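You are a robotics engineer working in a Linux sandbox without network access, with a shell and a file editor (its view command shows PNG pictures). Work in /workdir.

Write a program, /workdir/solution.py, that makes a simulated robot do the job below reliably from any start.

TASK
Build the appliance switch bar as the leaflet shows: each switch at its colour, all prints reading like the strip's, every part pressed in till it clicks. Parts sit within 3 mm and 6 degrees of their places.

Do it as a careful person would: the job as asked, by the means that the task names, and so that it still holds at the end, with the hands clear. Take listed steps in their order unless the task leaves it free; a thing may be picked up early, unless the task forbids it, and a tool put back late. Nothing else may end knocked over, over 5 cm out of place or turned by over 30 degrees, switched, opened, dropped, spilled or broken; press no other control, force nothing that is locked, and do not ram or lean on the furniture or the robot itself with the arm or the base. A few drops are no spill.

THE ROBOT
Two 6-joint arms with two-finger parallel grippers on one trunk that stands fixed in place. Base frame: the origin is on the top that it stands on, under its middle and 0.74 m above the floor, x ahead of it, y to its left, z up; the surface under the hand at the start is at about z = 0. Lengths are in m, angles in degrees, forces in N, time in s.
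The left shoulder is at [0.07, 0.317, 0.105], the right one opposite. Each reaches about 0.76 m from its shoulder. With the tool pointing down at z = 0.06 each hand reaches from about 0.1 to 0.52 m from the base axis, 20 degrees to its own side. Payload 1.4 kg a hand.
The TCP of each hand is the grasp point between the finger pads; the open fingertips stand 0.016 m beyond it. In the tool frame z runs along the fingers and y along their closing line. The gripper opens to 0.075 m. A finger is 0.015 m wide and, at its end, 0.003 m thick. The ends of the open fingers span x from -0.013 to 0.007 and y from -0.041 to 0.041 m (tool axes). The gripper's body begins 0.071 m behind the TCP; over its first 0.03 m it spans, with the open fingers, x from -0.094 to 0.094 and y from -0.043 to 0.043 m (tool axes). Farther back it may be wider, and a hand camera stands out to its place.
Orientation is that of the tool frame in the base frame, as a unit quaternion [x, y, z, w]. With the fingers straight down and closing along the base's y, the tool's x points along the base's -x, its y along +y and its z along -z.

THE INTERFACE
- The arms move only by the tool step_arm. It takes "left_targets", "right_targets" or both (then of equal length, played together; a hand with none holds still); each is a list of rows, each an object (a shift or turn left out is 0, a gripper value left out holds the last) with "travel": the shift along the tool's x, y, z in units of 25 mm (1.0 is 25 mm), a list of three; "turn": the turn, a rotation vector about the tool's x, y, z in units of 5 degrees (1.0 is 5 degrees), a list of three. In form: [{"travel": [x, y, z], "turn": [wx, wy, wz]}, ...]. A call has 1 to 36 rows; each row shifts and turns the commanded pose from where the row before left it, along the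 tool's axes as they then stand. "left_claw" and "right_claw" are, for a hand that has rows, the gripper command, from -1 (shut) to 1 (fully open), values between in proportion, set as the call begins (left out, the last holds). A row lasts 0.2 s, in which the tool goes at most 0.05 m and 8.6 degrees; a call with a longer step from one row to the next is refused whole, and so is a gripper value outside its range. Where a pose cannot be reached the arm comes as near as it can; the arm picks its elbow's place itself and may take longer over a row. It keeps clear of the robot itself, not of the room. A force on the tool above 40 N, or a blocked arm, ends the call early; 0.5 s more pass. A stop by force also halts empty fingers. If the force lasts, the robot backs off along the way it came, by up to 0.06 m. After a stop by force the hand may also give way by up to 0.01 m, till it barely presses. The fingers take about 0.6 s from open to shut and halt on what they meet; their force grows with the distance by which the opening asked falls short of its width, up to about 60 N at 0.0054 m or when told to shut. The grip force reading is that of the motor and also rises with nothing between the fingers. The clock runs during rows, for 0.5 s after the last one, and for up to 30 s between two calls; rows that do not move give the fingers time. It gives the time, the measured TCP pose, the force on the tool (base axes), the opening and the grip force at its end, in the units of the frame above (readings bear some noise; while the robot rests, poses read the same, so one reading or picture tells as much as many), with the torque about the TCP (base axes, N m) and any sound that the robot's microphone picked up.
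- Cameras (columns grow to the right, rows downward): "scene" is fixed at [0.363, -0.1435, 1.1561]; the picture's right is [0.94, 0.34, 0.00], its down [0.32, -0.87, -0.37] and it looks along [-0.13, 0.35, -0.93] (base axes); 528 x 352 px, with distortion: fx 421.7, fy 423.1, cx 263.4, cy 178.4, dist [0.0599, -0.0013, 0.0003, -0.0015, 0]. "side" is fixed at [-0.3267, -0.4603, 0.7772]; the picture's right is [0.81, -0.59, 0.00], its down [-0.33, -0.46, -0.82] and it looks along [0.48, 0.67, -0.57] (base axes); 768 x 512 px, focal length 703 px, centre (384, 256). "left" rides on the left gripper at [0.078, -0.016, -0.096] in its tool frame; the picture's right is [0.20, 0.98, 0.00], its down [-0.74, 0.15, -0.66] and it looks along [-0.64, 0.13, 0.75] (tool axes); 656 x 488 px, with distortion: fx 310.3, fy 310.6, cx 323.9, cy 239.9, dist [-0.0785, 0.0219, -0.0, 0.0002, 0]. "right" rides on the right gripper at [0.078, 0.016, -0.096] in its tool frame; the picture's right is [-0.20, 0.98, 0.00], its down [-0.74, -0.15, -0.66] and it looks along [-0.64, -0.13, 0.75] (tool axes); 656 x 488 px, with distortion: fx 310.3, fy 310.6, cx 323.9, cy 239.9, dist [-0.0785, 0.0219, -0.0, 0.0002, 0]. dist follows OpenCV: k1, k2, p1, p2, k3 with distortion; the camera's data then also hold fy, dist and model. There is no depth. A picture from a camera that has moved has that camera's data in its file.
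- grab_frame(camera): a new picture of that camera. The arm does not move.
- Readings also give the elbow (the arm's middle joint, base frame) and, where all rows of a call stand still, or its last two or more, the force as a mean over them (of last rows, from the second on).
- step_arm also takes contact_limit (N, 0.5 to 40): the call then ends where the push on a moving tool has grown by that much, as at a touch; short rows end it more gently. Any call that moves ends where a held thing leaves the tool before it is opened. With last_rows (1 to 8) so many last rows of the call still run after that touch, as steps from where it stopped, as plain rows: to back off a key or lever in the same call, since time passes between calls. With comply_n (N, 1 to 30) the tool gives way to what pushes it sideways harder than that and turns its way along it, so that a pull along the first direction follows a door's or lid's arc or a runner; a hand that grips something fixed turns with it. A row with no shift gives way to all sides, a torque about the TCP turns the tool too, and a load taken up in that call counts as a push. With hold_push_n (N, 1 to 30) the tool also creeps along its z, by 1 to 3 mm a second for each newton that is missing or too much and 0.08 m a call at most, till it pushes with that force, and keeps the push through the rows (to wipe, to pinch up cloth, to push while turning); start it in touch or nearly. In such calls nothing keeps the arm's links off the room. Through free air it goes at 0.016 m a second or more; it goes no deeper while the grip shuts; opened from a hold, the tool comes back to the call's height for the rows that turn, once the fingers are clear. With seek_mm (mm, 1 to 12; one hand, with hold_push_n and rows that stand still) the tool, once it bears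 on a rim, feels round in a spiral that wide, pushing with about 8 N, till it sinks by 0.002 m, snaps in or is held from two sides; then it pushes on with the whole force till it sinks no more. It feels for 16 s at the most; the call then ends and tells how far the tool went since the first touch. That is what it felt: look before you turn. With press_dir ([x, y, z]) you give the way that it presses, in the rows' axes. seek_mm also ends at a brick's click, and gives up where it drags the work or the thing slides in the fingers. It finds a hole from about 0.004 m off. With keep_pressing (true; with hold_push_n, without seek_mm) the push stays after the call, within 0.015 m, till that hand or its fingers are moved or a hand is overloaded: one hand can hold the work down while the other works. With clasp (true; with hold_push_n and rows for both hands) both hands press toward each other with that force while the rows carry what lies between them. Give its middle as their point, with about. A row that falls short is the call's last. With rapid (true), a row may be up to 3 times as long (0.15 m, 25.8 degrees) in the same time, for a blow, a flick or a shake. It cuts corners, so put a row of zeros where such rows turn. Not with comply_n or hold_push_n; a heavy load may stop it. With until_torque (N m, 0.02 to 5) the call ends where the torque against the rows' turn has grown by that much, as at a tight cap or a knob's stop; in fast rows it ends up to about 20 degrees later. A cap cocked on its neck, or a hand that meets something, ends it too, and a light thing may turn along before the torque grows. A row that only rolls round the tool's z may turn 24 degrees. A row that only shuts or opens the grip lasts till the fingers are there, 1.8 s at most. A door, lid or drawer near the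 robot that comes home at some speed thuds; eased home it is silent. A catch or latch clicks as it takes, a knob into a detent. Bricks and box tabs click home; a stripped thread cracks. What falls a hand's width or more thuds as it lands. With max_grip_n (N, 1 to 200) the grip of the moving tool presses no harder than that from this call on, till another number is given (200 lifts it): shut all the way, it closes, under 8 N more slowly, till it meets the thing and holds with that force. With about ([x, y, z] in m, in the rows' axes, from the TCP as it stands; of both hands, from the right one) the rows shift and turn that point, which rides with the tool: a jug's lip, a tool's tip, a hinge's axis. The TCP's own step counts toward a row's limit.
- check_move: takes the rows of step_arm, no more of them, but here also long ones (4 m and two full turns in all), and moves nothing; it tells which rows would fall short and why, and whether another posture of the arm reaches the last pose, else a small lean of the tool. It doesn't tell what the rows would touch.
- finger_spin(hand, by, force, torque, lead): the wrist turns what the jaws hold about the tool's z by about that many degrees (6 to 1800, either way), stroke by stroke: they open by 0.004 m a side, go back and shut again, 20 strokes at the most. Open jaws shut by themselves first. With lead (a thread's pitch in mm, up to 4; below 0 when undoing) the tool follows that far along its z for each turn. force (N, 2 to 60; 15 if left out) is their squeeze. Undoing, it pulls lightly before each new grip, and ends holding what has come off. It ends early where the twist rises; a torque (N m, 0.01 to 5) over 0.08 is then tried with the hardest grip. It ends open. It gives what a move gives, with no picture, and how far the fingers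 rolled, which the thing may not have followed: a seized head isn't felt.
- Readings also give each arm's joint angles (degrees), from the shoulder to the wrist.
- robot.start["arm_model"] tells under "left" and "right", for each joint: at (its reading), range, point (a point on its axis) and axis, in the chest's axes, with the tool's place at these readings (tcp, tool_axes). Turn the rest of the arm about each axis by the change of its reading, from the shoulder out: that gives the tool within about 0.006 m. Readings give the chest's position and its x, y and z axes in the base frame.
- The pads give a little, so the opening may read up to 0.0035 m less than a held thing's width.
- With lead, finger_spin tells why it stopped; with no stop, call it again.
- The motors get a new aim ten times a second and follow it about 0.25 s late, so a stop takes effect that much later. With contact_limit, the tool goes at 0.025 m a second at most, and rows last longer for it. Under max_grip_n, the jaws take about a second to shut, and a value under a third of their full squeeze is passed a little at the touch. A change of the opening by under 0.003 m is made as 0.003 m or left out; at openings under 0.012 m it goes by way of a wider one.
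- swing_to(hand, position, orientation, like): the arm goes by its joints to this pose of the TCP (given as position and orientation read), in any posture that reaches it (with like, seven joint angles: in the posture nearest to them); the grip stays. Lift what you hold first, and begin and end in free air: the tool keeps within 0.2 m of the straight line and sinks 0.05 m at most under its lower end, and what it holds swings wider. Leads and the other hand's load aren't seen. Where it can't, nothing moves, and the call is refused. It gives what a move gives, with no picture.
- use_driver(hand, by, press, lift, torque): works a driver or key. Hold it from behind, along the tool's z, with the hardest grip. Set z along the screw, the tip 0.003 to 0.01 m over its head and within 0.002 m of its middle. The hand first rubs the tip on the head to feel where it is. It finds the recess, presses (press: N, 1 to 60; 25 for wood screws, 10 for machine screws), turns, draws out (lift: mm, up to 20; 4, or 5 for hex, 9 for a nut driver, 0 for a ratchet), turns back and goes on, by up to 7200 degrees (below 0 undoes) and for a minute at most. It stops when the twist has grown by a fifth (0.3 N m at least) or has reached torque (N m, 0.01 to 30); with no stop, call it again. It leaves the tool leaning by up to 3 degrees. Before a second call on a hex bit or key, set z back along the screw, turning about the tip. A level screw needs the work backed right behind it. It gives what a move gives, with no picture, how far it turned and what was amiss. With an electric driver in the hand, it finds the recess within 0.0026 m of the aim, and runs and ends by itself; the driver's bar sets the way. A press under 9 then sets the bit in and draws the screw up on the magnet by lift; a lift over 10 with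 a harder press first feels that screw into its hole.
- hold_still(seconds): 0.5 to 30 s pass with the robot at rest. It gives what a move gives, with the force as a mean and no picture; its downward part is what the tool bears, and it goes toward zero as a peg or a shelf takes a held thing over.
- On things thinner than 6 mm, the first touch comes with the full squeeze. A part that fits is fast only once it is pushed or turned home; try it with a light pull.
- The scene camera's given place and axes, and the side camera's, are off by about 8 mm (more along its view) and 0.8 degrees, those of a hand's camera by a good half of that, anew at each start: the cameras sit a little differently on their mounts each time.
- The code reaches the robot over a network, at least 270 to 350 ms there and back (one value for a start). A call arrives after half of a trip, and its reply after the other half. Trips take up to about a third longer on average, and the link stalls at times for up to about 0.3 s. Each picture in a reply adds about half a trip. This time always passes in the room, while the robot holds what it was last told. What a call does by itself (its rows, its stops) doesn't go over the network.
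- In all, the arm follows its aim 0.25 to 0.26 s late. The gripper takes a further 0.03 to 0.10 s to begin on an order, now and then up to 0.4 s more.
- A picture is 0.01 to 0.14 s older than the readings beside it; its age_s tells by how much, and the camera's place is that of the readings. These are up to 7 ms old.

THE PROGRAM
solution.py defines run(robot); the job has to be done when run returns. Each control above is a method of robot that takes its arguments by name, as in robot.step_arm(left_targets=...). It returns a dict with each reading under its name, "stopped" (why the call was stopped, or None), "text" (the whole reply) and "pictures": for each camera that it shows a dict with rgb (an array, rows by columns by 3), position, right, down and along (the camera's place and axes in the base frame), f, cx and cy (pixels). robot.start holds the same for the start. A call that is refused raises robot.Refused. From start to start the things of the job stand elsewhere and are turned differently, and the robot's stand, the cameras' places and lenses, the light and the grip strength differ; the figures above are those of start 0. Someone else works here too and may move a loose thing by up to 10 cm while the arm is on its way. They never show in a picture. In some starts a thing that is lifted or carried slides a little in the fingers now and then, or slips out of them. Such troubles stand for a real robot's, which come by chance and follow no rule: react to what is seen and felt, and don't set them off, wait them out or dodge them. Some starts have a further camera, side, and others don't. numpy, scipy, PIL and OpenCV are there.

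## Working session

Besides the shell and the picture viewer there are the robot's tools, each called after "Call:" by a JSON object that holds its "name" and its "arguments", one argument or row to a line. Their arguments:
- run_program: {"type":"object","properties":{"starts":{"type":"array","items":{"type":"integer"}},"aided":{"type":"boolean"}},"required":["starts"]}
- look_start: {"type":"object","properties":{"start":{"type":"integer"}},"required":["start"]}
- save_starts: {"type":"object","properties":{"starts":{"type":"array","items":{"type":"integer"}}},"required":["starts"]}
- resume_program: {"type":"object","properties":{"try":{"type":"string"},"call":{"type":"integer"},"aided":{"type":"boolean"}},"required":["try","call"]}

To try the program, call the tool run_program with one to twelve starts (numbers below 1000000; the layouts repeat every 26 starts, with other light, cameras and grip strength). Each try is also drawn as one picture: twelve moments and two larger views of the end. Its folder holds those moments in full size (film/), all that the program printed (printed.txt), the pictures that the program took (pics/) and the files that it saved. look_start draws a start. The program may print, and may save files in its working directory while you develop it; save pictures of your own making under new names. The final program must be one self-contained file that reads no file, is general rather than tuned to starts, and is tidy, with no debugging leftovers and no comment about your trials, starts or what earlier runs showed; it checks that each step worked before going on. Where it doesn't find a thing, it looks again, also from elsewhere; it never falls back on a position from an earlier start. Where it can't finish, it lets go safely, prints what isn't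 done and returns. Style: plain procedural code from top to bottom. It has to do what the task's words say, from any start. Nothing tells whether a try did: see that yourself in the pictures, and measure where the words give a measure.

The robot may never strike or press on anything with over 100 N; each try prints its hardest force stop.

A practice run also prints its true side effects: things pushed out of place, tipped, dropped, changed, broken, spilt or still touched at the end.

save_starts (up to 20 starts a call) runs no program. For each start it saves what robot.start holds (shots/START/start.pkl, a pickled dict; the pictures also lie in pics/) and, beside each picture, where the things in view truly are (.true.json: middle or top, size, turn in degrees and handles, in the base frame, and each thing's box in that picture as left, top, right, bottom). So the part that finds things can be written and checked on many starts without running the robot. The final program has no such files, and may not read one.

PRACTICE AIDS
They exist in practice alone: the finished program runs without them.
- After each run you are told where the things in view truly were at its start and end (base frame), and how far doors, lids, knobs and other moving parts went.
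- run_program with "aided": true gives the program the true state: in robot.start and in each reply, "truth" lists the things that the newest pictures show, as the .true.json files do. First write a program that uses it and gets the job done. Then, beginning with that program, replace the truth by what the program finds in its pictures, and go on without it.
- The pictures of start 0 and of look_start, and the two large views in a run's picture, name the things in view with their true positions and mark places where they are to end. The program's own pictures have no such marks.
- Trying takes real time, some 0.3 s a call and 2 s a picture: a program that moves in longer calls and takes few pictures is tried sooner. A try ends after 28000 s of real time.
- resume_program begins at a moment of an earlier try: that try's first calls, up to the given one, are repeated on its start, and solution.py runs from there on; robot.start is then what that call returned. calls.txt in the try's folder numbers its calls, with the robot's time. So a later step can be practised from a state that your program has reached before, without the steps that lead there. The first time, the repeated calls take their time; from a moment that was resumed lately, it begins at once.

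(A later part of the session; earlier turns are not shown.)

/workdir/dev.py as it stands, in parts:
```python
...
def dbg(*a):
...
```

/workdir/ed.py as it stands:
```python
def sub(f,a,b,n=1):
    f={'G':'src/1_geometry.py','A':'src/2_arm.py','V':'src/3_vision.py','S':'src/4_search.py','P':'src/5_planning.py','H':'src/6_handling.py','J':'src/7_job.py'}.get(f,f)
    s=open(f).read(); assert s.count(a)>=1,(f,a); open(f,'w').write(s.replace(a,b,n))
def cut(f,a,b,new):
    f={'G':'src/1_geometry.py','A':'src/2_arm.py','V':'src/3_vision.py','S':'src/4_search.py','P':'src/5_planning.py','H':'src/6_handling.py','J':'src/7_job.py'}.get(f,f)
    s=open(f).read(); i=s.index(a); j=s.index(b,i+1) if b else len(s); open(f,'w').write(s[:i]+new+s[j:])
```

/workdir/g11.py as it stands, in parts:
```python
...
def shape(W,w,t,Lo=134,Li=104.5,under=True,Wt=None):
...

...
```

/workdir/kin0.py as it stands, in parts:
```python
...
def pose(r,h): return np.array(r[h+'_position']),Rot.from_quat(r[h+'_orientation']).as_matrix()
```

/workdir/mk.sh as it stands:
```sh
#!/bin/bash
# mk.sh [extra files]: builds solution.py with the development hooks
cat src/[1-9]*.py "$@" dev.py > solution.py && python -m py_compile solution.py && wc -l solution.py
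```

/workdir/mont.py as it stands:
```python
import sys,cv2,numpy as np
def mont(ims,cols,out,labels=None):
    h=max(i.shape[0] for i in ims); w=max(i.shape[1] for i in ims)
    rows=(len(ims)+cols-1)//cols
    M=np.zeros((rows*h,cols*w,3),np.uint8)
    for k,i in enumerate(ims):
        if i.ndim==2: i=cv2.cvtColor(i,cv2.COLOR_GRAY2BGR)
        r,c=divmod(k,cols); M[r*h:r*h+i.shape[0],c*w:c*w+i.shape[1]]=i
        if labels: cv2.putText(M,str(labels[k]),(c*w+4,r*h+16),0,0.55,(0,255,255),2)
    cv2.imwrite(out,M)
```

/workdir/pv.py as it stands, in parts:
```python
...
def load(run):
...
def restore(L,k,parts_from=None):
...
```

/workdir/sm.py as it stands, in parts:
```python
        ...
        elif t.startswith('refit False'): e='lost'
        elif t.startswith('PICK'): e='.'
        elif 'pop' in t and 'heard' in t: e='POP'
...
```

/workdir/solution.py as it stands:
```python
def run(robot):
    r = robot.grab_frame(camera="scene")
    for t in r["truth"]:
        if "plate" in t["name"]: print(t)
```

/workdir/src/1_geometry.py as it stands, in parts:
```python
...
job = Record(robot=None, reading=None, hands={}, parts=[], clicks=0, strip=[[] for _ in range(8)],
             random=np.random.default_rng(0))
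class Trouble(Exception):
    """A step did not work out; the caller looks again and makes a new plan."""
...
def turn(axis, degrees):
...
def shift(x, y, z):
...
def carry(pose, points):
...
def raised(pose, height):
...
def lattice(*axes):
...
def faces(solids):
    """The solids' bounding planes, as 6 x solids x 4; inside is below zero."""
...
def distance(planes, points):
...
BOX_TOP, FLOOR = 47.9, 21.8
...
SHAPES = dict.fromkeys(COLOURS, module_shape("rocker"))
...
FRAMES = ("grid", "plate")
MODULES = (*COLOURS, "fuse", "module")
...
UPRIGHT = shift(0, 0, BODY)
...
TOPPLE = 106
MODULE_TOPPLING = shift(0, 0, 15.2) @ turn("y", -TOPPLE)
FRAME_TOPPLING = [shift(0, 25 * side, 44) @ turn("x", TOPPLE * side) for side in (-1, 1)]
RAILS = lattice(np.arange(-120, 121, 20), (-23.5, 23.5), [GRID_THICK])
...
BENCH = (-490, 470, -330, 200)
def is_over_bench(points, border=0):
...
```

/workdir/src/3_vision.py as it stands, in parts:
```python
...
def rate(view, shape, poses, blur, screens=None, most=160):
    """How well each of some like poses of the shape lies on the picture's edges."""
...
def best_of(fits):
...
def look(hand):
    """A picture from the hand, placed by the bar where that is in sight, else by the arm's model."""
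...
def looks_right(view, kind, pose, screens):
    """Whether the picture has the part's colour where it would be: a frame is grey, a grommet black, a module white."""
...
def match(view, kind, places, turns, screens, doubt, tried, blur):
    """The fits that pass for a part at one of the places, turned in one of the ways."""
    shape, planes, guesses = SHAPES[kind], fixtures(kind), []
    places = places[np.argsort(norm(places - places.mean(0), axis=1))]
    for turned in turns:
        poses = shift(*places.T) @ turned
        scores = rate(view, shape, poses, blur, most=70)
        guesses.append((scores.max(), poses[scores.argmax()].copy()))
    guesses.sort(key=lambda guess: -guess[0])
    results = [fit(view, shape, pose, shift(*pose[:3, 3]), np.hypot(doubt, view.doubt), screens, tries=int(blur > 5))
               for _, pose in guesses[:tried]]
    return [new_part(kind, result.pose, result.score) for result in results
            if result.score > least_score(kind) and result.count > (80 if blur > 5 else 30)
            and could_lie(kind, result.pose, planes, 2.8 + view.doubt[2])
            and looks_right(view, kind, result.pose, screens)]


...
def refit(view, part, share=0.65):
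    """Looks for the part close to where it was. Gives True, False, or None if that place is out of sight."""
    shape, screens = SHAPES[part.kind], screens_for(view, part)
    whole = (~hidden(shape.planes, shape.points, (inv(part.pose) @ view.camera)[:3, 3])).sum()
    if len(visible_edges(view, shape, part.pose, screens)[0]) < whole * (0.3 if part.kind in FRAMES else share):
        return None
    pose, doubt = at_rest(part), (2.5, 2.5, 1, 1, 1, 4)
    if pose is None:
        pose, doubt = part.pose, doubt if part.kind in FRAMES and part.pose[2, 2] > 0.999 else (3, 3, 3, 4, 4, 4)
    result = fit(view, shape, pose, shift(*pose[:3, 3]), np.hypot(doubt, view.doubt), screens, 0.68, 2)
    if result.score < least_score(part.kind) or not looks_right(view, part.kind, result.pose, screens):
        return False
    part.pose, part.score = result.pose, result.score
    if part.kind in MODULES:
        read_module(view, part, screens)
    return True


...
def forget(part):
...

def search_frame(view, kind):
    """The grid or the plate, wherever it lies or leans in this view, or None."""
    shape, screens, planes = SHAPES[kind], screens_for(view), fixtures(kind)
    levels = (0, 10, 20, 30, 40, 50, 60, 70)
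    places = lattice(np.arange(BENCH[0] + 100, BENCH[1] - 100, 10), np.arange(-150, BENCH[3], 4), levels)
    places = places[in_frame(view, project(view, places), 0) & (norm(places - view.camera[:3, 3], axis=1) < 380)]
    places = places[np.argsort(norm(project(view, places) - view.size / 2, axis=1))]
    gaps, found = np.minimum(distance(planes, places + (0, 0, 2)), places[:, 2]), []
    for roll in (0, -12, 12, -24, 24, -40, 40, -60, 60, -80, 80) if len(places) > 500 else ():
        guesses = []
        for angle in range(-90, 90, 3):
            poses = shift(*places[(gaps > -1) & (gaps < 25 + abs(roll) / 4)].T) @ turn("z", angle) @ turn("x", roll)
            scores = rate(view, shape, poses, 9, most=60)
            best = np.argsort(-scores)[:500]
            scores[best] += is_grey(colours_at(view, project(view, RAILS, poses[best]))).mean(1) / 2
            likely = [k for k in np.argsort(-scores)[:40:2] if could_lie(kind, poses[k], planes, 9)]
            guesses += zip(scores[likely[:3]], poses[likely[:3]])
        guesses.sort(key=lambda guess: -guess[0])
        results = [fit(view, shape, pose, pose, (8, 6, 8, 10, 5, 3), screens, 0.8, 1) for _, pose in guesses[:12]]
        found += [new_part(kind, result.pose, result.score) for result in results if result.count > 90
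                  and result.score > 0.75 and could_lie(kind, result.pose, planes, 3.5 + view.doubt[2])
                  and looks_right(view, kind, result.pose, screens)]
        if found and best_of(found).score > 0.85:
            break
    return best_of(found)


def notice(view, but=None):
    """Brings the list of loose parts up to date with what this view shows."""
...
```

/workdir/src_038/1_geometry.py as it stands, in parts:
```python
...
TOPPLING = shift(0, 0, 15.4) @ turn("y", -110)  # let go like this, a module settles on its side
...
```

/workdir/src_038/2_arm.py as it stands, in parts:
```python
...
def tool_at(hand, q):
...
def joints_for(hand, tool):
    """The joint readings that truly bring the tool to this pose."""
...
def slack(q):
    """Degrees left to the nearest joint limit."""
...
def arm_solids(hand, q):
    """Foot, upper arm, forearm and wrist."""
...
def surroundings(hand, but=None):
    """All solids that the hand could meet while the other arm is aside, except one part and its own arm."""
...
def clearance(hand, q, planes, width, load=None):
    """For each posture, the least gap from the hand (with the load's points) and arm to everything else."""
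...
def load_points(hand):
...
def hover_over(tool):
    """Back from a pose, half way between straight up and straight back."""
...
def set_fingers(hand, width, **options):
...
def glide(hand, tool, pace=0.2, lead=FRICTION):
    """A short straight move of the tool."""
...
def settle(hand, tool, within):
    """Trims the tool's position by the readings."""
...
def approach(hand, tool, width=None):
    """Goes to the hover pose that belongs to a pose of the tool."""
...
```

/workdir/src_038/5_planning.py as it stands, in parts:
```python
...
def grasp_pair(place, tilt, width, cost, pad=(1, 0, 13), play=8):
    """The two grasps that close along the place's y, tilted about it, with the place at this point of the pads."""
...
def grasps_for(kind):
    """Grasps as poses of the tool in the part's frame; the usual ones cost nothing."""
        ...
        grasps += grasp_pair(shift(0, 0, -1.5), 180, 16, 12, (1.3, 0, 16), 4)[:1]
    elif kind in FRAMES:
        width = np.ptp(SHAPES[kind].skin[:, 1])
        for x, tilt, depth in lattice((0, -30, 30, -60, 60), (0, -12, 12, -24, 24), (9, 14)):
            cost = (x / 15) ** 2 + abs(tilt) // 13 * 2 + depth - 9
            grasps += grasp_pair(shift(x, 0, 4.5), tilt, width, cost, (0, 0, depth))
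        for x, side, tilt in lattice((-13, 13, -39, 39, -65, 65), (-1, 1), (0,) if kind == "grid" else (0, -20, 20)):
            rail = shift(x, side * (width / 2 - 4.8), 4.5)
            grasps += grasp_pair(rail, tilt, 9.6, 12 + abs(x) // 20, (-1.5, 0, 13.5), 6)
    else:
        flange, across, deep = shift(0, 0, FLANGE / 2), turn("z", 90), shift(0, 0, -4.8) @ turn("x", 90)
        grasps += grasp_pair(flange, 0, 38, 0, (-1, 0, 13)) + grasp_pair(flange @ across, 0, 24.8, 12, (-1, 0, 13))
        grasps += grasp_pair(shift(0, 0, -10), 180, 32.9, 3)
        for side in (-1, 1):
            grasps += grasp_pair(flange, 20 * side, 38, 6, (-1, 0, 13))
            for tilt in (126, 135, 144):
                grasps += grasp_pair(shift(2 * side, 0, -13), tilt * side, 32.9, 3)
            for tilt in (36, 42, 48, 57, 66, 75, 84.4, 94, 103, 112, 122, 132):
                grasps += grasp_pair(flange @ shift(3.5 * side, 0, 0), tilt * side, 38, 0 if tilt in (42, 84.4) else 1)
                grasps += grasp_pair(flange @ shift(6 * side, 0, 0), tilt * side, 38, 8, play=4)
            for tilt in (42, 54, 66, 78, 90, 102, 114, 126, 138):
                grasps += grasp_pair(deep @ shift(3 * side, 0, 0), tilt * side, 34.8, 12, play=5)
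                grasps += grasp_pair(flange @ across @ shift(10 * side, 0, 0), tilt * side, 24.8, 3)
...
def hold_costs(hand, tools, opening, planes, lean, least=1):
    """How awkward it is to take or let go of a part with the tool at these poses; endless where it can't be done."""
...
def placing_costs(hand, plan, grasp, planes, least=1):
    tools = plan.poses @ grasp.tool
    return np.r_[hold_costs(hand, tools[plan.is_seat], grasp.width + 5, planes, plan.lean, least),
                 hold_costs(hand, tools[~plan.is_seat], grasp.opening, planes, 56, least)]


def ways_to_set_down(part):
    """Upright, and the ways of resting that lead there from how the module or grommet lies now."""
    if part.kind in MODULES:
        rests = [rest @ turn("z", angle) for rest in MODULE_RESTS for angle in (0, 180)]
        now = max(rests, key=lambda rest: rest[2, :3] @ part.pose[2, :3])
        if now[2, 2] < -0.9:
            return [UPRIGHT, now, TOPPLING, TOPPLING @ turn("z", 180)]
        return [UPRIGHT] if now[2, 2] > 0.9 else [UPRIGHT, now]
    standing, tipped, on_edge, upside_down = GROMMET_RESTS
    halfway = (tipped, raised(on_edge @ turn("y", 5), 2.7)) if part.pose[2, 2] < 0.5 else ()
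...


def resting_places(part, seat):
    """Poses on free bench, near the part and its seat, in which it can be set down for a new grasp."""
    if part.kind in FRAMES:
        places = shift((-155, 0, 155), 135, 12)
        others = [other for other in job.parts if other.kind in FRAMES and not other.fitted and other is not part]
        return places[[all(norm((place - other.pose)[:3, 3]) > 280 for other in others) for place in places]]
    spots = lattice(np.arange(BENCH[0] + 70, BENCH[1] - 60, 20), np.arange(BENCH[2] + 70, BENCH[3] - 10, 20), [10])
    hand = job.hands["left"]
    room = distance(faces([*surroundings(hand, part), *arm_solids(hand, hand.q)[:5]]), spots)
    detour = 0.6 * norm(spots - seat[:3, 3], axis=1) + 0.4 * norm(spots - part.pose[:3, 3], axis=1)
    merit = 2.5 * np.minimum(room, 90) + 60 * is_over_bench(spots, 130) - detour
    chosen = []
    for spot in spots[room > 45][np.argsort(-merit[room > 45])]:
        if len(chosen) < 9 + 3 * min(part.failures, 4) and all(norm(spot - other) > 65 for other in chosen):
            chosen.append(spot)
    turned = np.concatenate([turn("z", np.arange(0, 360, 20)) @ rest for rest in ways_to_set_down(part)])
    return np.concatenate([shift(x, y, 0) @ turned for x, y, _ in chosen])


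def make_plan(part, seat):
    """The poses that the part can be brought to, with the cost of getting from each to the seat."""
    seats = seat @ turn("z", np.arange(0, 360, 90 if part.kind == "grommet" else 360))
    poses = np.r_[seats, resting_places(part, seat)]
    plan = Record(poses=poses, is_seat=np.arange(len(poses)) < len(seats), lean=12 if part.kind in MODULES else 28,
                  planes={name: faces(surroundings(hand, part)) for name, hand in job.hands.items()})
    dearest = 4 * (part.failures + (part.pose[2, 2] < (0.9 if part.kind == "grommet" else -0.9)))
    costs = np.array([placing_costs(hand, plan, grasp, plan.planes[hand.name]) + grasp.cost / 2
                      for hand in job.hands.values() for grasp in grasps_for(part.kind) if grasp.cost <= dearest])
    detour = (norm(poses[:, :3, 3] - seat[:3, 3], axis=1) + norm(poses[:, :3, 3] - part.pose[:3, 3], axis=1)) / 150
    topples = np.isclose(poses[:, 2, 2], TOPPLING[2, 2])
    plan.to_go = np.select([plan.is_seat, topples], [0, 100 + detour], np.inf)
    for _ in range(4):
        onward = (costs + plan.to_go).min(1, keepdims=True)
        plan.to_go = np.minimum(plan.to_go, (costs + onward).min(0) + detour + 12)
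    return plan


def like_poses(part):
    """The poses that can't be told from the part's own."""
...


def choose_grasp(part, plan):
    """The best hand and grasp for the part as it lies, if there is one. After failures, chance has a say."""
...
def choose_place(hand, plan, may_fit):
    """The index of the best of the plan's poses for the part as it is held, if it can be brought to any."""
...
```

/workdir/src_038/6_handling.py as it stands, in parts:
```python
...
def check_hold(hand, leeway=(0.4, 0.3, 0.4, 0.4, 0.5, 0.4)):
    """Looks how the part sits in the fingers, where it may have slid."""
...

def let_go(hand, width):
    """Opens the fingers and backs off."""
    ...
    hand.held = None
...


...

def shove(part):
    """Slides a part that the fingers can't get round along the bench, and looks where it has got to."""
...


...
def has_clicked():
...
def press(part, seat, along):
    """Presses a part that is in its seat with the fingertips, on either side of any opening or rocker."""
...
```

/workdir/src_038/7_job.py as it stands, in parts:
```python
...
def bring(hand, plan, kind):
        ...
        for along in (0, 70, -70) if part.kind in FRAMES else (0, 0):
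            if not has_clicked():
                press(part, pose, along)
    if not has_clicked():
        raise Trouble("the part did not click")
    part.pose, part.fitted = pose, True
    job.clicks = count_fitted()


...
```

View /workdir/v/a.png

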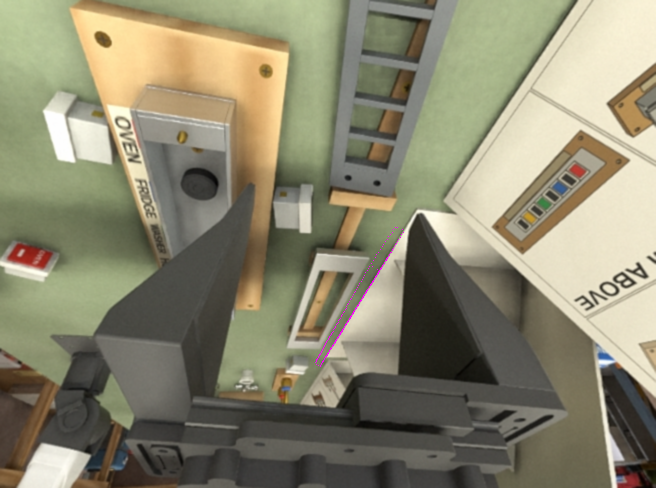

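```bash
cd /workdir; export OMP_NUM_THREADS=1; python - <<'E'
from ed import *
sub('V','''            poses = shift(*places[(gaps > -1) & (gaps < 25 + abs(roll) / 4)].T) @ turn("z", angle) @ turn("x", roll)
            scores = rate(view, shape, poses, 9, most=60)
''','''            poses = shift(*places[(gaps > -1) & (gaps < 25 + abs(roll) / 4)].T) @ turn("z", angle) @ turn("x", roll)
            scores = rate(view, shape, poses, 9, most=60) - is_edge_on(view, poses)
''')
sub('V','''                  and looks_right(view, kind, result.pose, screens)]
        if found and best_of(found).score > 0.85''','''                  and looks_right(view, kind, result.pose, screens) and not is_edge_on(view, result.pose)]
        if found and best_of(found).score > 0.85''')
sub('V','def search_frame(view, kind):','''def is_edge_on(view, poses):
    rays = view.camera[:3, 3] - poses[..., :3, 3]
    return (rays * poses[..., :3, 2]).sum(-1) < 0.4 * norm(rays, axis=-1)


def search_frame(view, kind):''')
sub('P','''            grasps += grasp_pair(rail, tilt, 9.6, 12 + abs(x) // 20, (-1.5, 0, 13.5), 6)
''','''            grasps += grasp_pair(rail, tilt, 9.6, 12 + abs(x) // 20, (-1.5, 0, 13.5), 6)
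        inner, outer = SHAPES[kind].solids[-1, :2, 0]
        for end, tilt in lattice((-1, 1), (0, -22, 22, -42, 42, -46, 46)):
            bar = shift(end * (inner + outer) / 2, -tilt / 7, 5 + abs(tilt) / 14) @ turn("z", 90)
            pair = grasp_pair(bar @ shift(tilt / 3.5, 0, 0), tilt, outer - inner, 14, (1.3, 0, 13), 6)
            grasps += [grasp for grasp in pair if grasp.tool[2, 0] < 0.5]
''')
sub('P','''            bar = shift(end * (inner + outer) / 2, -tilt / 7, 5 + abs(tilt) / 14) @ turn("z", 90)
            pair = grasp_pair(bar @ shift(tilt / 3.5, 0, 0), tilt, outer - inner, 14, (1.3, 0, 13), 6)
''','''            end_bar = shift(end * (inner + outer) / 2, tilt / 10, 5 + abs(tilt) / 14) @ turn("z", 90)
            pair = grasp_pair(end_bar, tilt, outer - inner, 14, (1.3, 0, 13), 6)
''')
sub('P','''grasp.opening, planes, 56, least)]''','''grasp.opening, planes, 66, least)]''')
cut('P','def ways_to_set_down(part):','    if part.kind in MODULES:','''def ways_to_set_down(part):
    """The right way up, and the ways of resting or toppling that lead there from how the part lies now."""
    if part.kind in FRAMES:
        return [np.eye(4), *FRAME_TOPPLING] if part.upside_down else [np.eye(4)]
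''')
sub('P','[UPRIGHT, now, TOPPLING, TOPPLING @ turn("z", 180)]','[UPRIGHT, now, MODULE_TOPPLING, MODULE_TOPPLING @ turn("z", 180)]')
cut('P','def resting_places(part, seat):','def like_poses','''def resting_places(part, seat):
    """Poses on free bench, near the part and its seat, in which it can be set down for a new grasp."""
    hand = job.hands["left"]
    planes = faces([*surroundings(hand, part), *arm_solids(hand, hand.q)[:5]])
    spots = lattice(np.arange(BENCH[0] + 70, BENCH[1] - 60, 20), np.arange(BENCH[2] + 70, BENCH[3] - 10, 20), [10])
    turns = turn("z", np.arange(-80, 81, 20) if part.kind in FRAMES else np.arange(0, 360, 20))
    spine = carry(turns, lattice(np.arange(-120, 121, 40) if part.kind in FRAMES else [0], [0], [0]))
    spines = spots[:, None, None] + spine[:None if part.kind in FRAMES else 1]
    rooms = (distance(planes, spines.reshape(-1, 3)).reshape(spines.shape[:3]) * is_over_bench(spines, 10)).min(2)
    room, rooms = rooms.max(1), np.broadcast_to(rooms, (len(spots), len(turns)))
    detour = 0.6 * norm(spots - seat[:3, 3], axis=1) + 0.4 * norm(spots - part.pose[:3, 3], axis=1)
    merit = 2.5 * np.minimum(room, 90) + 60 * is_over_bench(spots, 130) - detour
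    chosen = []
    for k in np.argsort(-merit):
        if room[k] > 45 and len(chosen) < 9 + 3 * min(part.failures, 4):
            chosen += [k] * all(norm(spots[k] - spots[other]) > 65 for other in chosen)
    return [shift(*spots[k, :2], 0) @ turns[rooms[k] > 45] @ rest for k in chosen for rest in ways_to_set_down(part)]


def make_plan(part, seat):
    """The poses that the part can be brought to, with the cost of getting from each to the seat."""
    seats = seat @ turn("z", np.arange(0, 360, 90 if part.kind == "grommet" else 360))[:0 if part.upside_down else None]
    poses = np.concatenate([seats, *resting_places(part, seat)])
    plan = Record(poses=poses, is_seat=np.arange(len(poses)) < len(seats), lean=12 if part.kind in MODULES else 28,
                  planes={name: faces(surroundings(hand, part)) for name, hand in job.hands.items()})
    dearest = 4 * (part.failures + (part.pose[2, 2] < (0.9 if part.kind == "grommet" else -0.9)))
    dearest += 14 * part.upside_down + 5 * (part.kind in FRAMES)
    costs = np.array([placing_costs(hand, plan, grasp, plan.planes[hand.name]) + grasp.cost / 2
                      for hand in job.hands.values() for grasp in grasps_for(part.kind) if grasp.cost <= dearest])
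    detour = (norm(poses[:, :3, 3] - seat[:3, 3], axis=1) + norm(poses[:, :3, 3] - part.pose[:3, 3], axis=1)) / 150
    plan.to_go = np.select([plan.is_seat, topples(poses)], [0, 100 + detour], np.inf)
    for _ in range(4):
        onward = (costs + plan.to_go).min(1, keepdims=True)
        plan.to_go = np.minimum(plan.to_go, (costs + onward).min(0) + detour + 12)
    return plan


''')
sub('P','def ways_to_set_down(part):','''def topples(poses):
    return np.isclose(poses[..., 2, 2], np.cos(np.radians(TOPPLE)))


def ways_to_set_down(part):''')
E
cat > p4.py <<'E'
from pv import *
import time
def chain_(part,seat):
    s=''
    for stepn in range(8):
        t=time.time(); plan=make_plan(part,seat); hand,g=choose_grasp(part,plan)
        if hand is None:
            s+=' n'; part.failures+=1
            if s.endswith('n n'): break
            continue
        hand.held,hand.grasp,hand.grip=part,g,inv(g.tool)
        i=choose_place(hand,plan,True); hand.held=None
        s+=' [%s%d %.0fs]'%(hand.name[0],g.cost,time.time()-t)
        if i is None: s+='?'; break
        if plan.is_seat[i]: s+='S'; break
        part.pose=plan.poses[i]; s+='(%d,%d,%d)'%(*part.pose[:2,3],np.degrees(np.arctan2(part.pose[1,0],part.pose[0,0])))
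        if topples(part.pose):
            s+='T'; part.upside_down=False; a=np.degrees(np.arctan2(part.pose[1,0],part.pose[0,0])); side=np.sign(part.pose[2,1])
            part.pose=shift(*part.pose[:2,3],0)@turn('z',a)@shift(0,-28*side,0)
    return s
runs=sorted(glob.glob('runs/037*'))+['runs/038_start95']
for d in runs[int(sys.argv[1])::2]:
  L=load(d[5:])
  for kind,seat in (('grid',shift(0,0,BOX_TOP+0.6)),('plate',shift(0,0,BOX_TOP+8.8))):
    ks=[k for k,e in enumerate(L) if any(h and p.kind==kind for p,h in zip(e['parts'],e['held']))]
    if not ks: continue
    for ud in (False,True):
        v=restore(pickle.loads(pickle.dumps(L[ks[0]-1:ks[0]])),0)
        for h in job.hands.values(): h.held=None; h.barred=np.full((1,6),999.)
        for p in job.parts: p.upside_down=False
        part=[p for p in job.parts if p.kind==kind][0]; part.upside_down=ud
        if ud: part.pose=seat; part.failures=1
        print(d[5:],kind,chain_(part,seat),flush=True)
E
timeout 570 python p4.py 0 > o1.txt 2>&1 & timeout 570 python p4.py 1 > o2.txt 2>&1; wait; cat o1.txt o2.txt
```

```text
037_start100 grid  [l0 1s]S
037_start100 grid  n n
037_start100 plate  [l0 1s]S
037_start100 plate  n n
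037_start90 grid  [l0 1s]S
037_start90 grid  n n
037_start90 plate  [l0 1s]S
037_start90 plate  n n
037_start92 grid  [l0 1s]S
037_start92 grid  n n
037_start92 plate  [l0 1s]S
037_start92 plate  n n
037_start94 grid  [l0 1s]S
037_start94 grid  n n
037_start96 grid  [l0 1s]S
037_start96 grid  n n
037_start96 plate  [l0 1s]S
037_start96 plate  n n
037_start98 grid  [l0 1s]S
037_start98 grid  n n
037_start98 plate  [l0 1s]S
037_start98 plate  n n
038_start95 grid  [l0 1s]S
038_start95 grid  n n
038_start95 plate  [r12 1s](120,-120,0) [l5 1s]S
038_start95 plate  n n
037_start88 grid  [l0 1s]S
037_start88 grid  n n
037_start88 plate  [l0 1s]S
037_start88 plate  n n
037_start91 grid  [l0 1s]S
037_start91 grid  n n
037_start91 plate  [l0 1s]S
037_start91 plate  n n
037_start93 grid  [l0 1s]S
037_start93 grid  n n
037_start93 plate  [l0 1s]S
037_start93 plate  n n
037_start95 grid  [l0 1s]S
037_start95 grid  n n
037_start97 grid  [l0 1s]S
037_start97 grid  n n
037_start97 plate  [l0 1s]S
037_start97 plate  n n
037_start99 grid  [l0 1s]S
037_start99 grid  n n
037_start99 plate  [l0 1s]S
037_start99 plate  n n
```

```bash
cd /workdir; export OMP_NUM_THREADS=1; cat > q3.py <<'E'
from pv import *
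L=load('038_start94'); v=restore(L,144)
h=job.hands['left']; h.held=None
for p in job.parts: p.upside_down=False
part=[p for p in job.parts if p.kind=='plate'][0]; part.upside_down=True; seat=shift(0,0,56.7); part.pose=seat
plan=make_plan(part,seat); T=topples(plan.poses); print(len(plan.poses),T.sum(),plan.to_go[~T].min())
for g in grasps_for('plate'):
    if g.cost==14 and abs(g.tool[2,2])<0.8:
        out=[]
        for sel in (~T,T):
            t=plan.poses[sel]@g.tool; t=t[t[:,2,2]<-0.3]; q=joints_for(h,t); a=joints_for(h,hover_over(t)); ok=(slack(q)>1.5)&(slack(a)>0.5)
            out.append((ok.sum(), ok.any() and np.sort(clearance(h,q[ok],plan.planes['left'],g.opening))[-3:], np.isfinite(hold_costs(h,t,g.opening,plan.planes['left'],66)).sum()))
        print(g.tool[:3,2],g.tool[:3,0],out)
E
python q3.py
```

```text
75 50 inf
[ 0.    0.67 -0.74] [-0.   -0.74 -0.67] [(np.int64(13), array([1.55, 1.55, 1.56]), np.int64(11)), (np.int64(6), array([-9.66, -9.66, -9.66]), np.int64(0))]
[-0.   -0.67 -0.74] [-0.    0.74 -0.67] [(np.int64(11), array([1.55, 1.56, 1.56]), np.int64(8)), (np.int64(6), array([-9.66, -9.66, -9.66]), np.int64(0))]
[ 0.    0.72 -0.69] [-0.   -0.69 -0.72] [(np.int64(12), array([1.67, 1.67, 1.67]), np.int64(11)), (np.int64(6), array([-2.44, -2.44, -2.44]), np.int64(0))]
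[-0.   -0.72 -0.69] [-0.    0.69 -0.72] [(np.int64(10), array([1.67, 1.67, 1.67]), np.int64(5)), (np.int64(6), array([-2.44, -2.44, -2.44]), np.int64(0))]
[ 0.    0.67 -0.74] [-0.   -0.74 -0.67] [(np.int64(13), array([1.56, 1.56, 1.56]), np.int64(5)), (np.int64(7), array([-12.89, -12.48,  -9.66]), np.int64(0))]
[-0.   -0.67 -0.74] [-0.    0.74 -0.67] [(np.int64(11), array([1.55, 1.56, 1.56]), np.int64(7)), (np.int64(7), array([-9.66, -9.66, -9.66]), np.int64(0))]
[ 0.    0.72 -0.69] [-0.   -0.69 -0.72] [(np.int64(12), array([1.67, 1.67, 1.67]), np.int64(4)), (np.int64(7), array([-8.64, -6.17, -3.1 ]), np.int64(0))]
[-0.   -0.72 -0.69] [-0.    0.69 -0.72] [(np.int64(10), array([1.67, 1.67, 1.67]), np.int64(7)), (np.int64(7), array([-2.44, -2.44, -2.44]), np.int64(0))]
```

```bash
cd /workdir; export OMP_NUM_THREADS=1; python - <<'E'
from ed import *
sub('P','(0, -22, 22, -42, 42, -46, 46)','(0, -22, 22, -42, 42, -48, 48, -51, 51)')
sub('G','shift(0, 25 * side, 44)','shift(0, 25 * side, 46)')
E
python q3.py | cut -c1-200 | sed 's/np.int64//g'
```

```text
75 50 146.75267537931586
[ 0.    0.67 -0.74] [-0.   -0.74 -0.67] [((13), array([1.55, 1.55, 1.56]), (11)), ((6), array([-7.66, -7.66, -7.66]), (0))]
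[-0.   -0.67 -0.74] [-0.    0.74 -0.67] [((11), array([1.55, 1.56, 1.56]), (8)), ((6), array([-7.66, -7.66, -7.66]), (0))]
[ 0.    0.74 -0.67] [-0.   -0.67 -0.74] [((12), array([1.74, 1.74, 1.74]), (11)), ((6), array([2.59, 3.25, 3.25]), (4))]
[-0.   -0.74 -0.67] [-0.    0.67 -0.74] [((10), array([1.74, 1.74, 1.74]), (5)), ((6), array([3.25, 3.25, 3.25]), (6))]
[ 0.    0.78 -0.63] [-0.   -0.63 -0.78] [((12), array([-5.08, -5.08, -5.08]), (0)), ((7), array([8.89, 8.89, 8.89]), (5))]
[-0.   -0.78 -0.63] [-0.    0.63 -0.78] [((10), array([-5.08, -5.08, -5.08]), (0)), ((6), array([8.89, 8.89, 8.89]), (6))]
[ 0.    0.67 -0.74] [-0.   -0.74 -0.67] [((13), array([1.56, 1.56, 1.56]), (5)), ((7), array([-12.89, -12.48,  -7.66]), (0))]
[-0.   -0.67 -0.74] [-0.    0.74 -0.67] [((11), array([1.55, 1.56, 1.56]), (7)), ((7), array([-7.66, -7.66, -7.66]), (0))]
[ 0.    0.74 -0.67] [-0.   -0.67 -0.74] [((12), array([1.74, 1.74, 1.74]), (4)), ((7), array([-3.41,  2.15,  3.25]), (1))]
[-0.   -0.74 -0.67] [-0.    0.67 -0.74] [((10), array([1.74, 1.74, 1.74]), (6)), ((7), array([3.25, 3.25, 3.25]), (3))]
[ 0.    0.78 -0.63] [-0.   -0.63 -0.78] [((10), array([-5.08, -5.08, -5.08]), (0)), ((7), array([3.01, 3.38, 5.95]), (2))]
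[-0.   -0.78 -0.63] [-0.    0.63 -0.78] [((9), array([-5.08, -5.08, -5.08]), (0)), ((7), array([8.89, 8.89, 8.89]), (3))]
```

```bash
cd /workdir; export OMP_NUM_THREADS=1; python - <<'E'
from ed import *
sub('P','(0, -22, 22, -42, 42, -48, 48, -51, 51)','(0, -22, 22, -36, 36, -47.5, 47.5)')
sub('G','shift(0, 25 * side, 46)','shift(0, 25 * side, 47)')
E
sed -i 's/for ud in (False,True)/for ud in (True,)/' p4.py
timeout 570 python p4.py 0 > o1.txt 2>&1 & timeout 570 python p4.py 1 > o2.txt 2>&1; wait; cat o1.txt o2.txt
```

```text
037_start100 grid  [l14 1s](-308,-283,-20)T [l5 1s]S
037_start100 plate  [l5 2s](-240,-100,-59) [l14 1s](-180,-95,0)T [l5 1s]S
037_start90 grid  [l14 2s](-256,-179,-40)T [l5 1s]S
037_start90 plate  [l5 2s](-240,-100,-59) [l14 1s](-180,-95,0)T [l5 1s]S
037_start92 grid  n n
037_start92 plate  [l5 2s](-340,-20,20) [l14 1s](-421,-72,-59)T [l5 1s]S
037_start94 grid  [l14 1s](361,-32,59)T [l5 1s]S
037_start96 grid  [l14 1s](-216,-259,-40)T [l5 1s]S
037_start96 plate  n n
037_start98 grid  [l14 1s](-348,-283,-20)T [l5 1s]S
037_start98 plate  n n
038_start95 grid  [l14 1s](-421,-112,-59)T [l5 1s]S
038_start95 plate  n n
037_start88 grid  [l14 1s](276,-179,40)T [l5 1s]S
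037_start88 plate  n [l5 2s](220,-80,80) [r14 2s](318,-92,-59)T [l5 1s]S
037_start91 grid  [l14 1s](-308,-283,-20)T [l5 1s]S
037_start91 plate  [l5 2s](-300,-60,40) [l14 2s](-276,-159,-40)T [l5 1s]S
037_start93 grid  n n
037_start93 plate  n n
037_start95 grid  n n
037_start97 grid  [l14 1s](276,-119,40)T [l5 1s]S
037_start97 plate  [l5 2s](-260,-120,-59) [l14 1s](-180,-95,0)T [l5 1s]S
037_start99 grid  [l14 1s](-216,-259,-40)T [l5 1s]S
037_start99 plate  [l5 2s](-240,-100,-59) [l14 1s](-180,-95,0)T [l5 1s]S
```

```bash
cd /workdir; export OMP_NUM_THREADS=1; python - <<'E'
from ed import *
sub('P','9 + 3 * min(part.failures, 4):','9 + 3 * min(part.failures, 4) + 30 * part.upside_down:')
cut('H','def let_go(hand, width):','def shove(','''def let_go(hand, width, straight_back=0):
    """Opens the fingers and backs off."""
    hand.held.pose = tool_at(hand, hand.q) @ hand.grip
    hand.held = None
    set_fingers(hand, width)
    if straight_back:
        glide(hand, tool_at(hand, hand.q) @ shift(0, 0, -straight_back))
    glide(hand, hover_over(tool_at(hand, hand.q)))


def set_down(hand, pose):
    part = hand.held
    approach(hand, pose @ inv(hand.grip))
    view = check_hold(hand)
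    notice(view)
    if distance(faces(surroundings(hand)), carry(pose, SHAPES[part.kind].skin)).min() < -3:
        raise Trouble("the place is taken")
    pose = min((pose, pose @ turn("z", 180)), key=lambda each: norm(each - part.pose))
    tool = pose @ inv(hand.grip) @ view.bias
    glide(hand, tool)
    dbg('  down', tool_at(hand, hand.q)[:3, 3] - tool[:3, 3], job.reading[hand.name + '_contact_force'])
    if settle(hand, tool, 3) > 7:
        raise Trouble("the part did not get to its place")
    let_go(hand, hand.grasp.opening, 20 * topples(pose))
    if topples(pose):
        forget(part)
        set_fingers(hand, 75)
        notice(look(hand))


def put_back(hand):
    """Sets the held part down where it came from, or as far above that as it now needs."""
    planes, points = faces(surroundings(hand)), carry(hand.source, load_points(hand))
    height = max(0, -points[:, 2].min())
    while height < 40 and distance(planes, points + (0, 0, height)).min() < -1.5:
        height += 1
    set_down(hand, raised(hand.source @ hand.grip, height))


''')
sub('J','''            if not has_clicked():
                press(part, pose, along)
''','''            if not has_clicked():
                press(part, pose, along)
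        # A frame looks alike from both sides, but clicks only one way up.
        part.upside_down = part.kind in FRAMES and not has_clicked()
''')
E
timeout 570 python p4.py 0 > o1.txt 2>&1 & timeout 570 python p4.py 1 > o2.txt 2>&1; wait; cat o1.txt o2.txt
```

```text
037_start100 grid  [l14 1s](-308,-283,-20)T [l5 1s]S
037_start100 plate  [l5 3s](-240,-100,-59) [l14 2s](-180,-95,0)T [l5 1s]S
037_start90 grid  [l14 2s](-256,-179,-40)T [l5 1s]S
037_start90 plate  [l5 3s](-240,-100,-59) [l14 2s](-180,-95,0)T [l5 1s]S
037_start92 grid  n n
037_start92 plate  [l5 2s](-340,-20,20) [l14 2s](-421,-72,-59)T [l5 1s]S
037_start94 grid  [l14 1s](361,-32,59)T [l5 1s]S
037_start96 grid  [l14 1s](-216,-259,-40)T [l5 1s]S
037_start96 plate  n n
037_start98 grid  [l14 1s](-348,-283,-20)T [l5 1s]S
037_start98 plate  n n
038_start95 grid  [l14 1s](-421,-112,-59)T [l5 1s]S
038_start95 plate  n n
037_start88 grid  [l14 1s](276,-179,40)T [l5 1s]S
037_start88 plate  [l5 3s](220,-80,80) [r14 2s](318,-92,-59)T [l5 1s]S
037_start91 grid  [l14 1s](-308,-283,-20)T [l5 1s]S
037_start91 plate  [l5 3s](-240,-100,-59) [l14 2s](-180,-95,0)T [l5 1s]S
037_start93 grid  n n
037_start93 plate  n n
037_start95 grid  n n
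037_start97 grid  [l14 1s](276,-119,40)T [l5 1s]S
037_start97 plate  [l5 3s](-260,-120,-59) [l14 2s](-180,-95,0)T [l5 1s]S
037_start99 grid  [l14 1s](-216,-259,-40)T [l5 1s]S
037_start99 plate  [l5 3s](-240,-100,-59) [l14 2s](-180,-95,0)T [l5 1s]S
```

```bash
cd /workdir; export OMP_NUM_THREADS=1; cat > q3.py <<'E'
from pv import *
for run,kind,seat in (('037_start96','plate',shift(0,0,56.7)),('037_start98','plate',shift(0,0,56.7)),('037_start92','grid',shift(0,0,48.5)),('037_start93','grid',shift(0,0,48.5))):
    L=load(run); ks=[k for k,e in enumerate(L) if any(h and p.kind==kind for p,h in zip(e['parts'],e['held']))]; v=restore(L,ks[0]-1)
    for h in job.hands.values(): h.held=None; h.barred=np.full((1,6),999.)
    for p in job.parts: p.upside_down=False
    part=[p for p in job.parts if p.kind==kind][0]; part.upside_down=True; part.pose=seat; part.failures=1
    plan=make_plan(part,seat); T=topples(plan.poses); print(run,[h.stand[:2,3] for h in job.hands.values()],'flat',(~T).sum(),'finite',np.isfinite(plan.to_go[~T]).sum(),'spots',len(np.unique(plan.poses[~T,:2,3],axis=0)))
    for h in job.hands.values():
        f=t=0; a=0
        for g in grasps_for(kind):
            c=np.isfinite(placing_costs(h,plan,g,plan.planes[h.name]))
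            if g.cost==14 and abs(g.tool[2,2])<0.7: f+=c[~T].sum(); t+=c[T].sum()
            if np.isfinite(hold_costs(h,(seat@g.tool)[None],g.opening,plan.planes[h.name],56))[0]: a+=(c&np.isfinite(plan.to_go)).sum()
        print('   ',h.name,'steep flat',f,'topple',t,'from seat',a)
E
python q3.py
```

```text
037_start96 [array([  10.64, -233.72]), array([ 610.61, -228.17])] flat 84 finite 0 spots 24
    left steep flat 0 topple 40 from seat 0
    right steep flat 0 topple 2 from seat 0
037_start98 [array([  17.34, -222.06]), array([ 617.33, -224.72])] flat 80 finite 0 spots 24
    left steep flat 0 topple 39 from seat 0
    right steep flat 0 topple 1 from seat 0
037_start92 [array([-136.44, -176.69]), array([ 463.56, -175.65])] flat 7 finite 0 spots 6
    left steep flat 1 topple 1 from seat 0
    right steep flat 0 topple 1 from seat 0
037_start93 [array([-124.65, -182.38]), array([ 475.33, -177.47])] flat 3 finite 0 spots 3
    left steep flat 0 topple 1 from seat 0
    right steep flat 0 topple 0 from seat 0
```

```bash
cd /workdir; export OMP_NUM_THREADS=1; python - <<'E'
from ed import *
sub('P','(0, -22, 22, -36, 36, -47.5, 47.5)','(0, -22, 22, -36, 36, -44, 44, -47.5, 47.5)')
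sub('G','shift(0, 25 * side, 47)','shift(0, 25 * side, 53)')
cut('P','def resting_places(part, seat):','def make_plan','''def resting_places(part, seat):
    """Poses on free bench, near the part and its seat, in which it can be set down for a new grasp."""
    hand, is_frame, effort = job.hands["left"], part.kind in FRAMES, min(part.failures, 4)
    planes = faces([*surroundings(hand, part), *arm_solids(hand, hand.q)[:5]])
    spots = lattice(np.arange(BENCH[0] + 70, BENCH[1] - 60, 20), np.arange(BENCH[2] + 70, BENCH[3] - 10, 20), [10])
    turns = turn("z", np.arange(-85, 86, 10) if is_frame else np.arange(0, 360, 20))
    spines = spots[:, None, None] + carry(turns, lattice(np.arange(-120, 121, 40) if is_frame else [0], [0], [0]))
    rooms = (distance(planes, spines.reshape(-1, 3)).reshape(spines.shape[:3]) * is_over_bench(spines, 10)).min(2)
    free = rooms > 45 - 3 * effort
    detour = 0.6 * norm(spots - seat[:3, 3], axis=1) + 0.4 * norm(spots - part.pose[:3, 3], axis=1)
    merit = 2.5 * np.minimum(rooms.max(1), 90) + 60 * is_over_bench(spots, 130) - detour
    chosen = []
    for k in np.argsort(-merit):
        is_apart = all(norm(spots[k] - spots[other]) > (45 if is_frame else 65) for other in chosen)
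        if free[k].any() and is_apart and len(chosen) < 9 + 3 * effort + 30 * part.upside_down:
            chosen.append(k)
    return [shift(*spots[k, :2], 0) @ turns[free[k]] @ rest for k in chosen for rest in ways_to_set_down(part)]


''')
E
sed -i "s/s.endswith('n n')/s.endswith('n n n n')/; s/range(8)/range(12)/" p4.py
timeout 570 python p4.py 0 > o1.txt 2>&1 & timeout 570 python p4.py 1 > o2.txt 2>&1; wait; cat o1.txt o2.txt
```

```text
037_start100 grid  [l14 2s](-230,-282,-25)T [l5 1s]S
037_start100 plate  [l5 5s](-240,-100,-65) [l14 5s](-162,-95,5)T [l5 1s]S
037_start90 grid  [l14 3s](-274,-240,-35)T [l5 1s]S
037_start90 plate  [l5 5s](-240,-100,-65) [l14 4s](-182,-95,5)T [l5 1s]S
037_start92 grid  [l9 1s](-160,-260,-5) [l14 1s](142,-95,-5)T [l13 1s]S
037_start92 plate  [l5 4s](-340,20,14) [l14 3s](-362,-70,-65)T [l9 1s]S
037_start94 grid  [l14 2s](-370,-242,-25)T [l5 1s]S
037_start96 grid  [l14 2s](-290,-262,-25)T [l5 1s]S
037_start96 plate  [l5 5s](-240,-100,-55) [l14 4s](-182,-95,5)T [l5 1s]S
037_start98 grid  [l14 2s](-346,-284,-14)T [l5 1s]S
037_start98 plate  [l5 5s](-240,-100,-65) [l14 4s](-162,-95,5)T [l5 1s]S
038_start95 grid  [l14 1s](257,-117,45)T [l13 1s]S
038_start95 plate  [l5 3s](-340,0,85) [l14 3s](-442,-10,-65)T [l5 1s]S
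037_start88 grid  [l14 2s](277,-157,45)T [l5 1s]S
037_start88 plate  [l5 6s](-240,-100,-65) [l14 5s](-202,-95,5)T [l5 1s]S
037_start91 grid  [l14 2s](-286,-284,-14)T [l5 1s]S
037_start91 plate  [l5 5s](-240,-100,-65) [l14 4s](-162,-95,5)T [l5 1s]S
037_start93 grid  n [r14 1s](-37,-284,5)T [l5 1s]S
037_start93 plate  [l5 3s](140,-120,14) [l14 3s](-365,60,-35)T [l9 1s]S
037_start95 grid  [l14 2s](-442,-110,-65)T [l9 1s]S
037_start97 grid  [l5 2s](-420,-200,-85) [l14 1s](237,-115,5)T [l5 1s]S
037_start97 plate  [l5 5s](-240,-100,-65) [l14 4s](-182,-95,5)T [l5 1s]S
037_start99 grid  [l14 2s](-254,-240,-35)T [l5 1s]S
037_start99 plate  [l5 6s](220,-80,25) [l14 5s](260,-154,55)T [l5 1s]S
```

```bash
cd /workdir; cat > c3.py <<'E'

_fill0 = fill
def fill(seats):
    kind = seats[0][0]
    if kind in FLIP:
        for p in job.parts:
            if p.kind == kind: p.upside_down = True; dbg('DROP', kind, 'flagged')
    _fill0(seats)
    if kind == STOP: raise Trouble('test over')
FLIP, STOP = ('grid',), 'grid'
E
./mk.sh c3.py; sed -i "s/        elif t.startswith('PICK'): e='.'/        elif t.startswith('PLACE') and re.search(r'-0\\\\.3\\\\]',t): e='topple'\n        elif t.startswith('PICK'): e='.'/" sm.py; grep -n topple sm.py
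```

```text
2003 solution.py
23:        elif t.startswith('PLACE') and re.search(r'-0\.3\]',t): e='topple'
```

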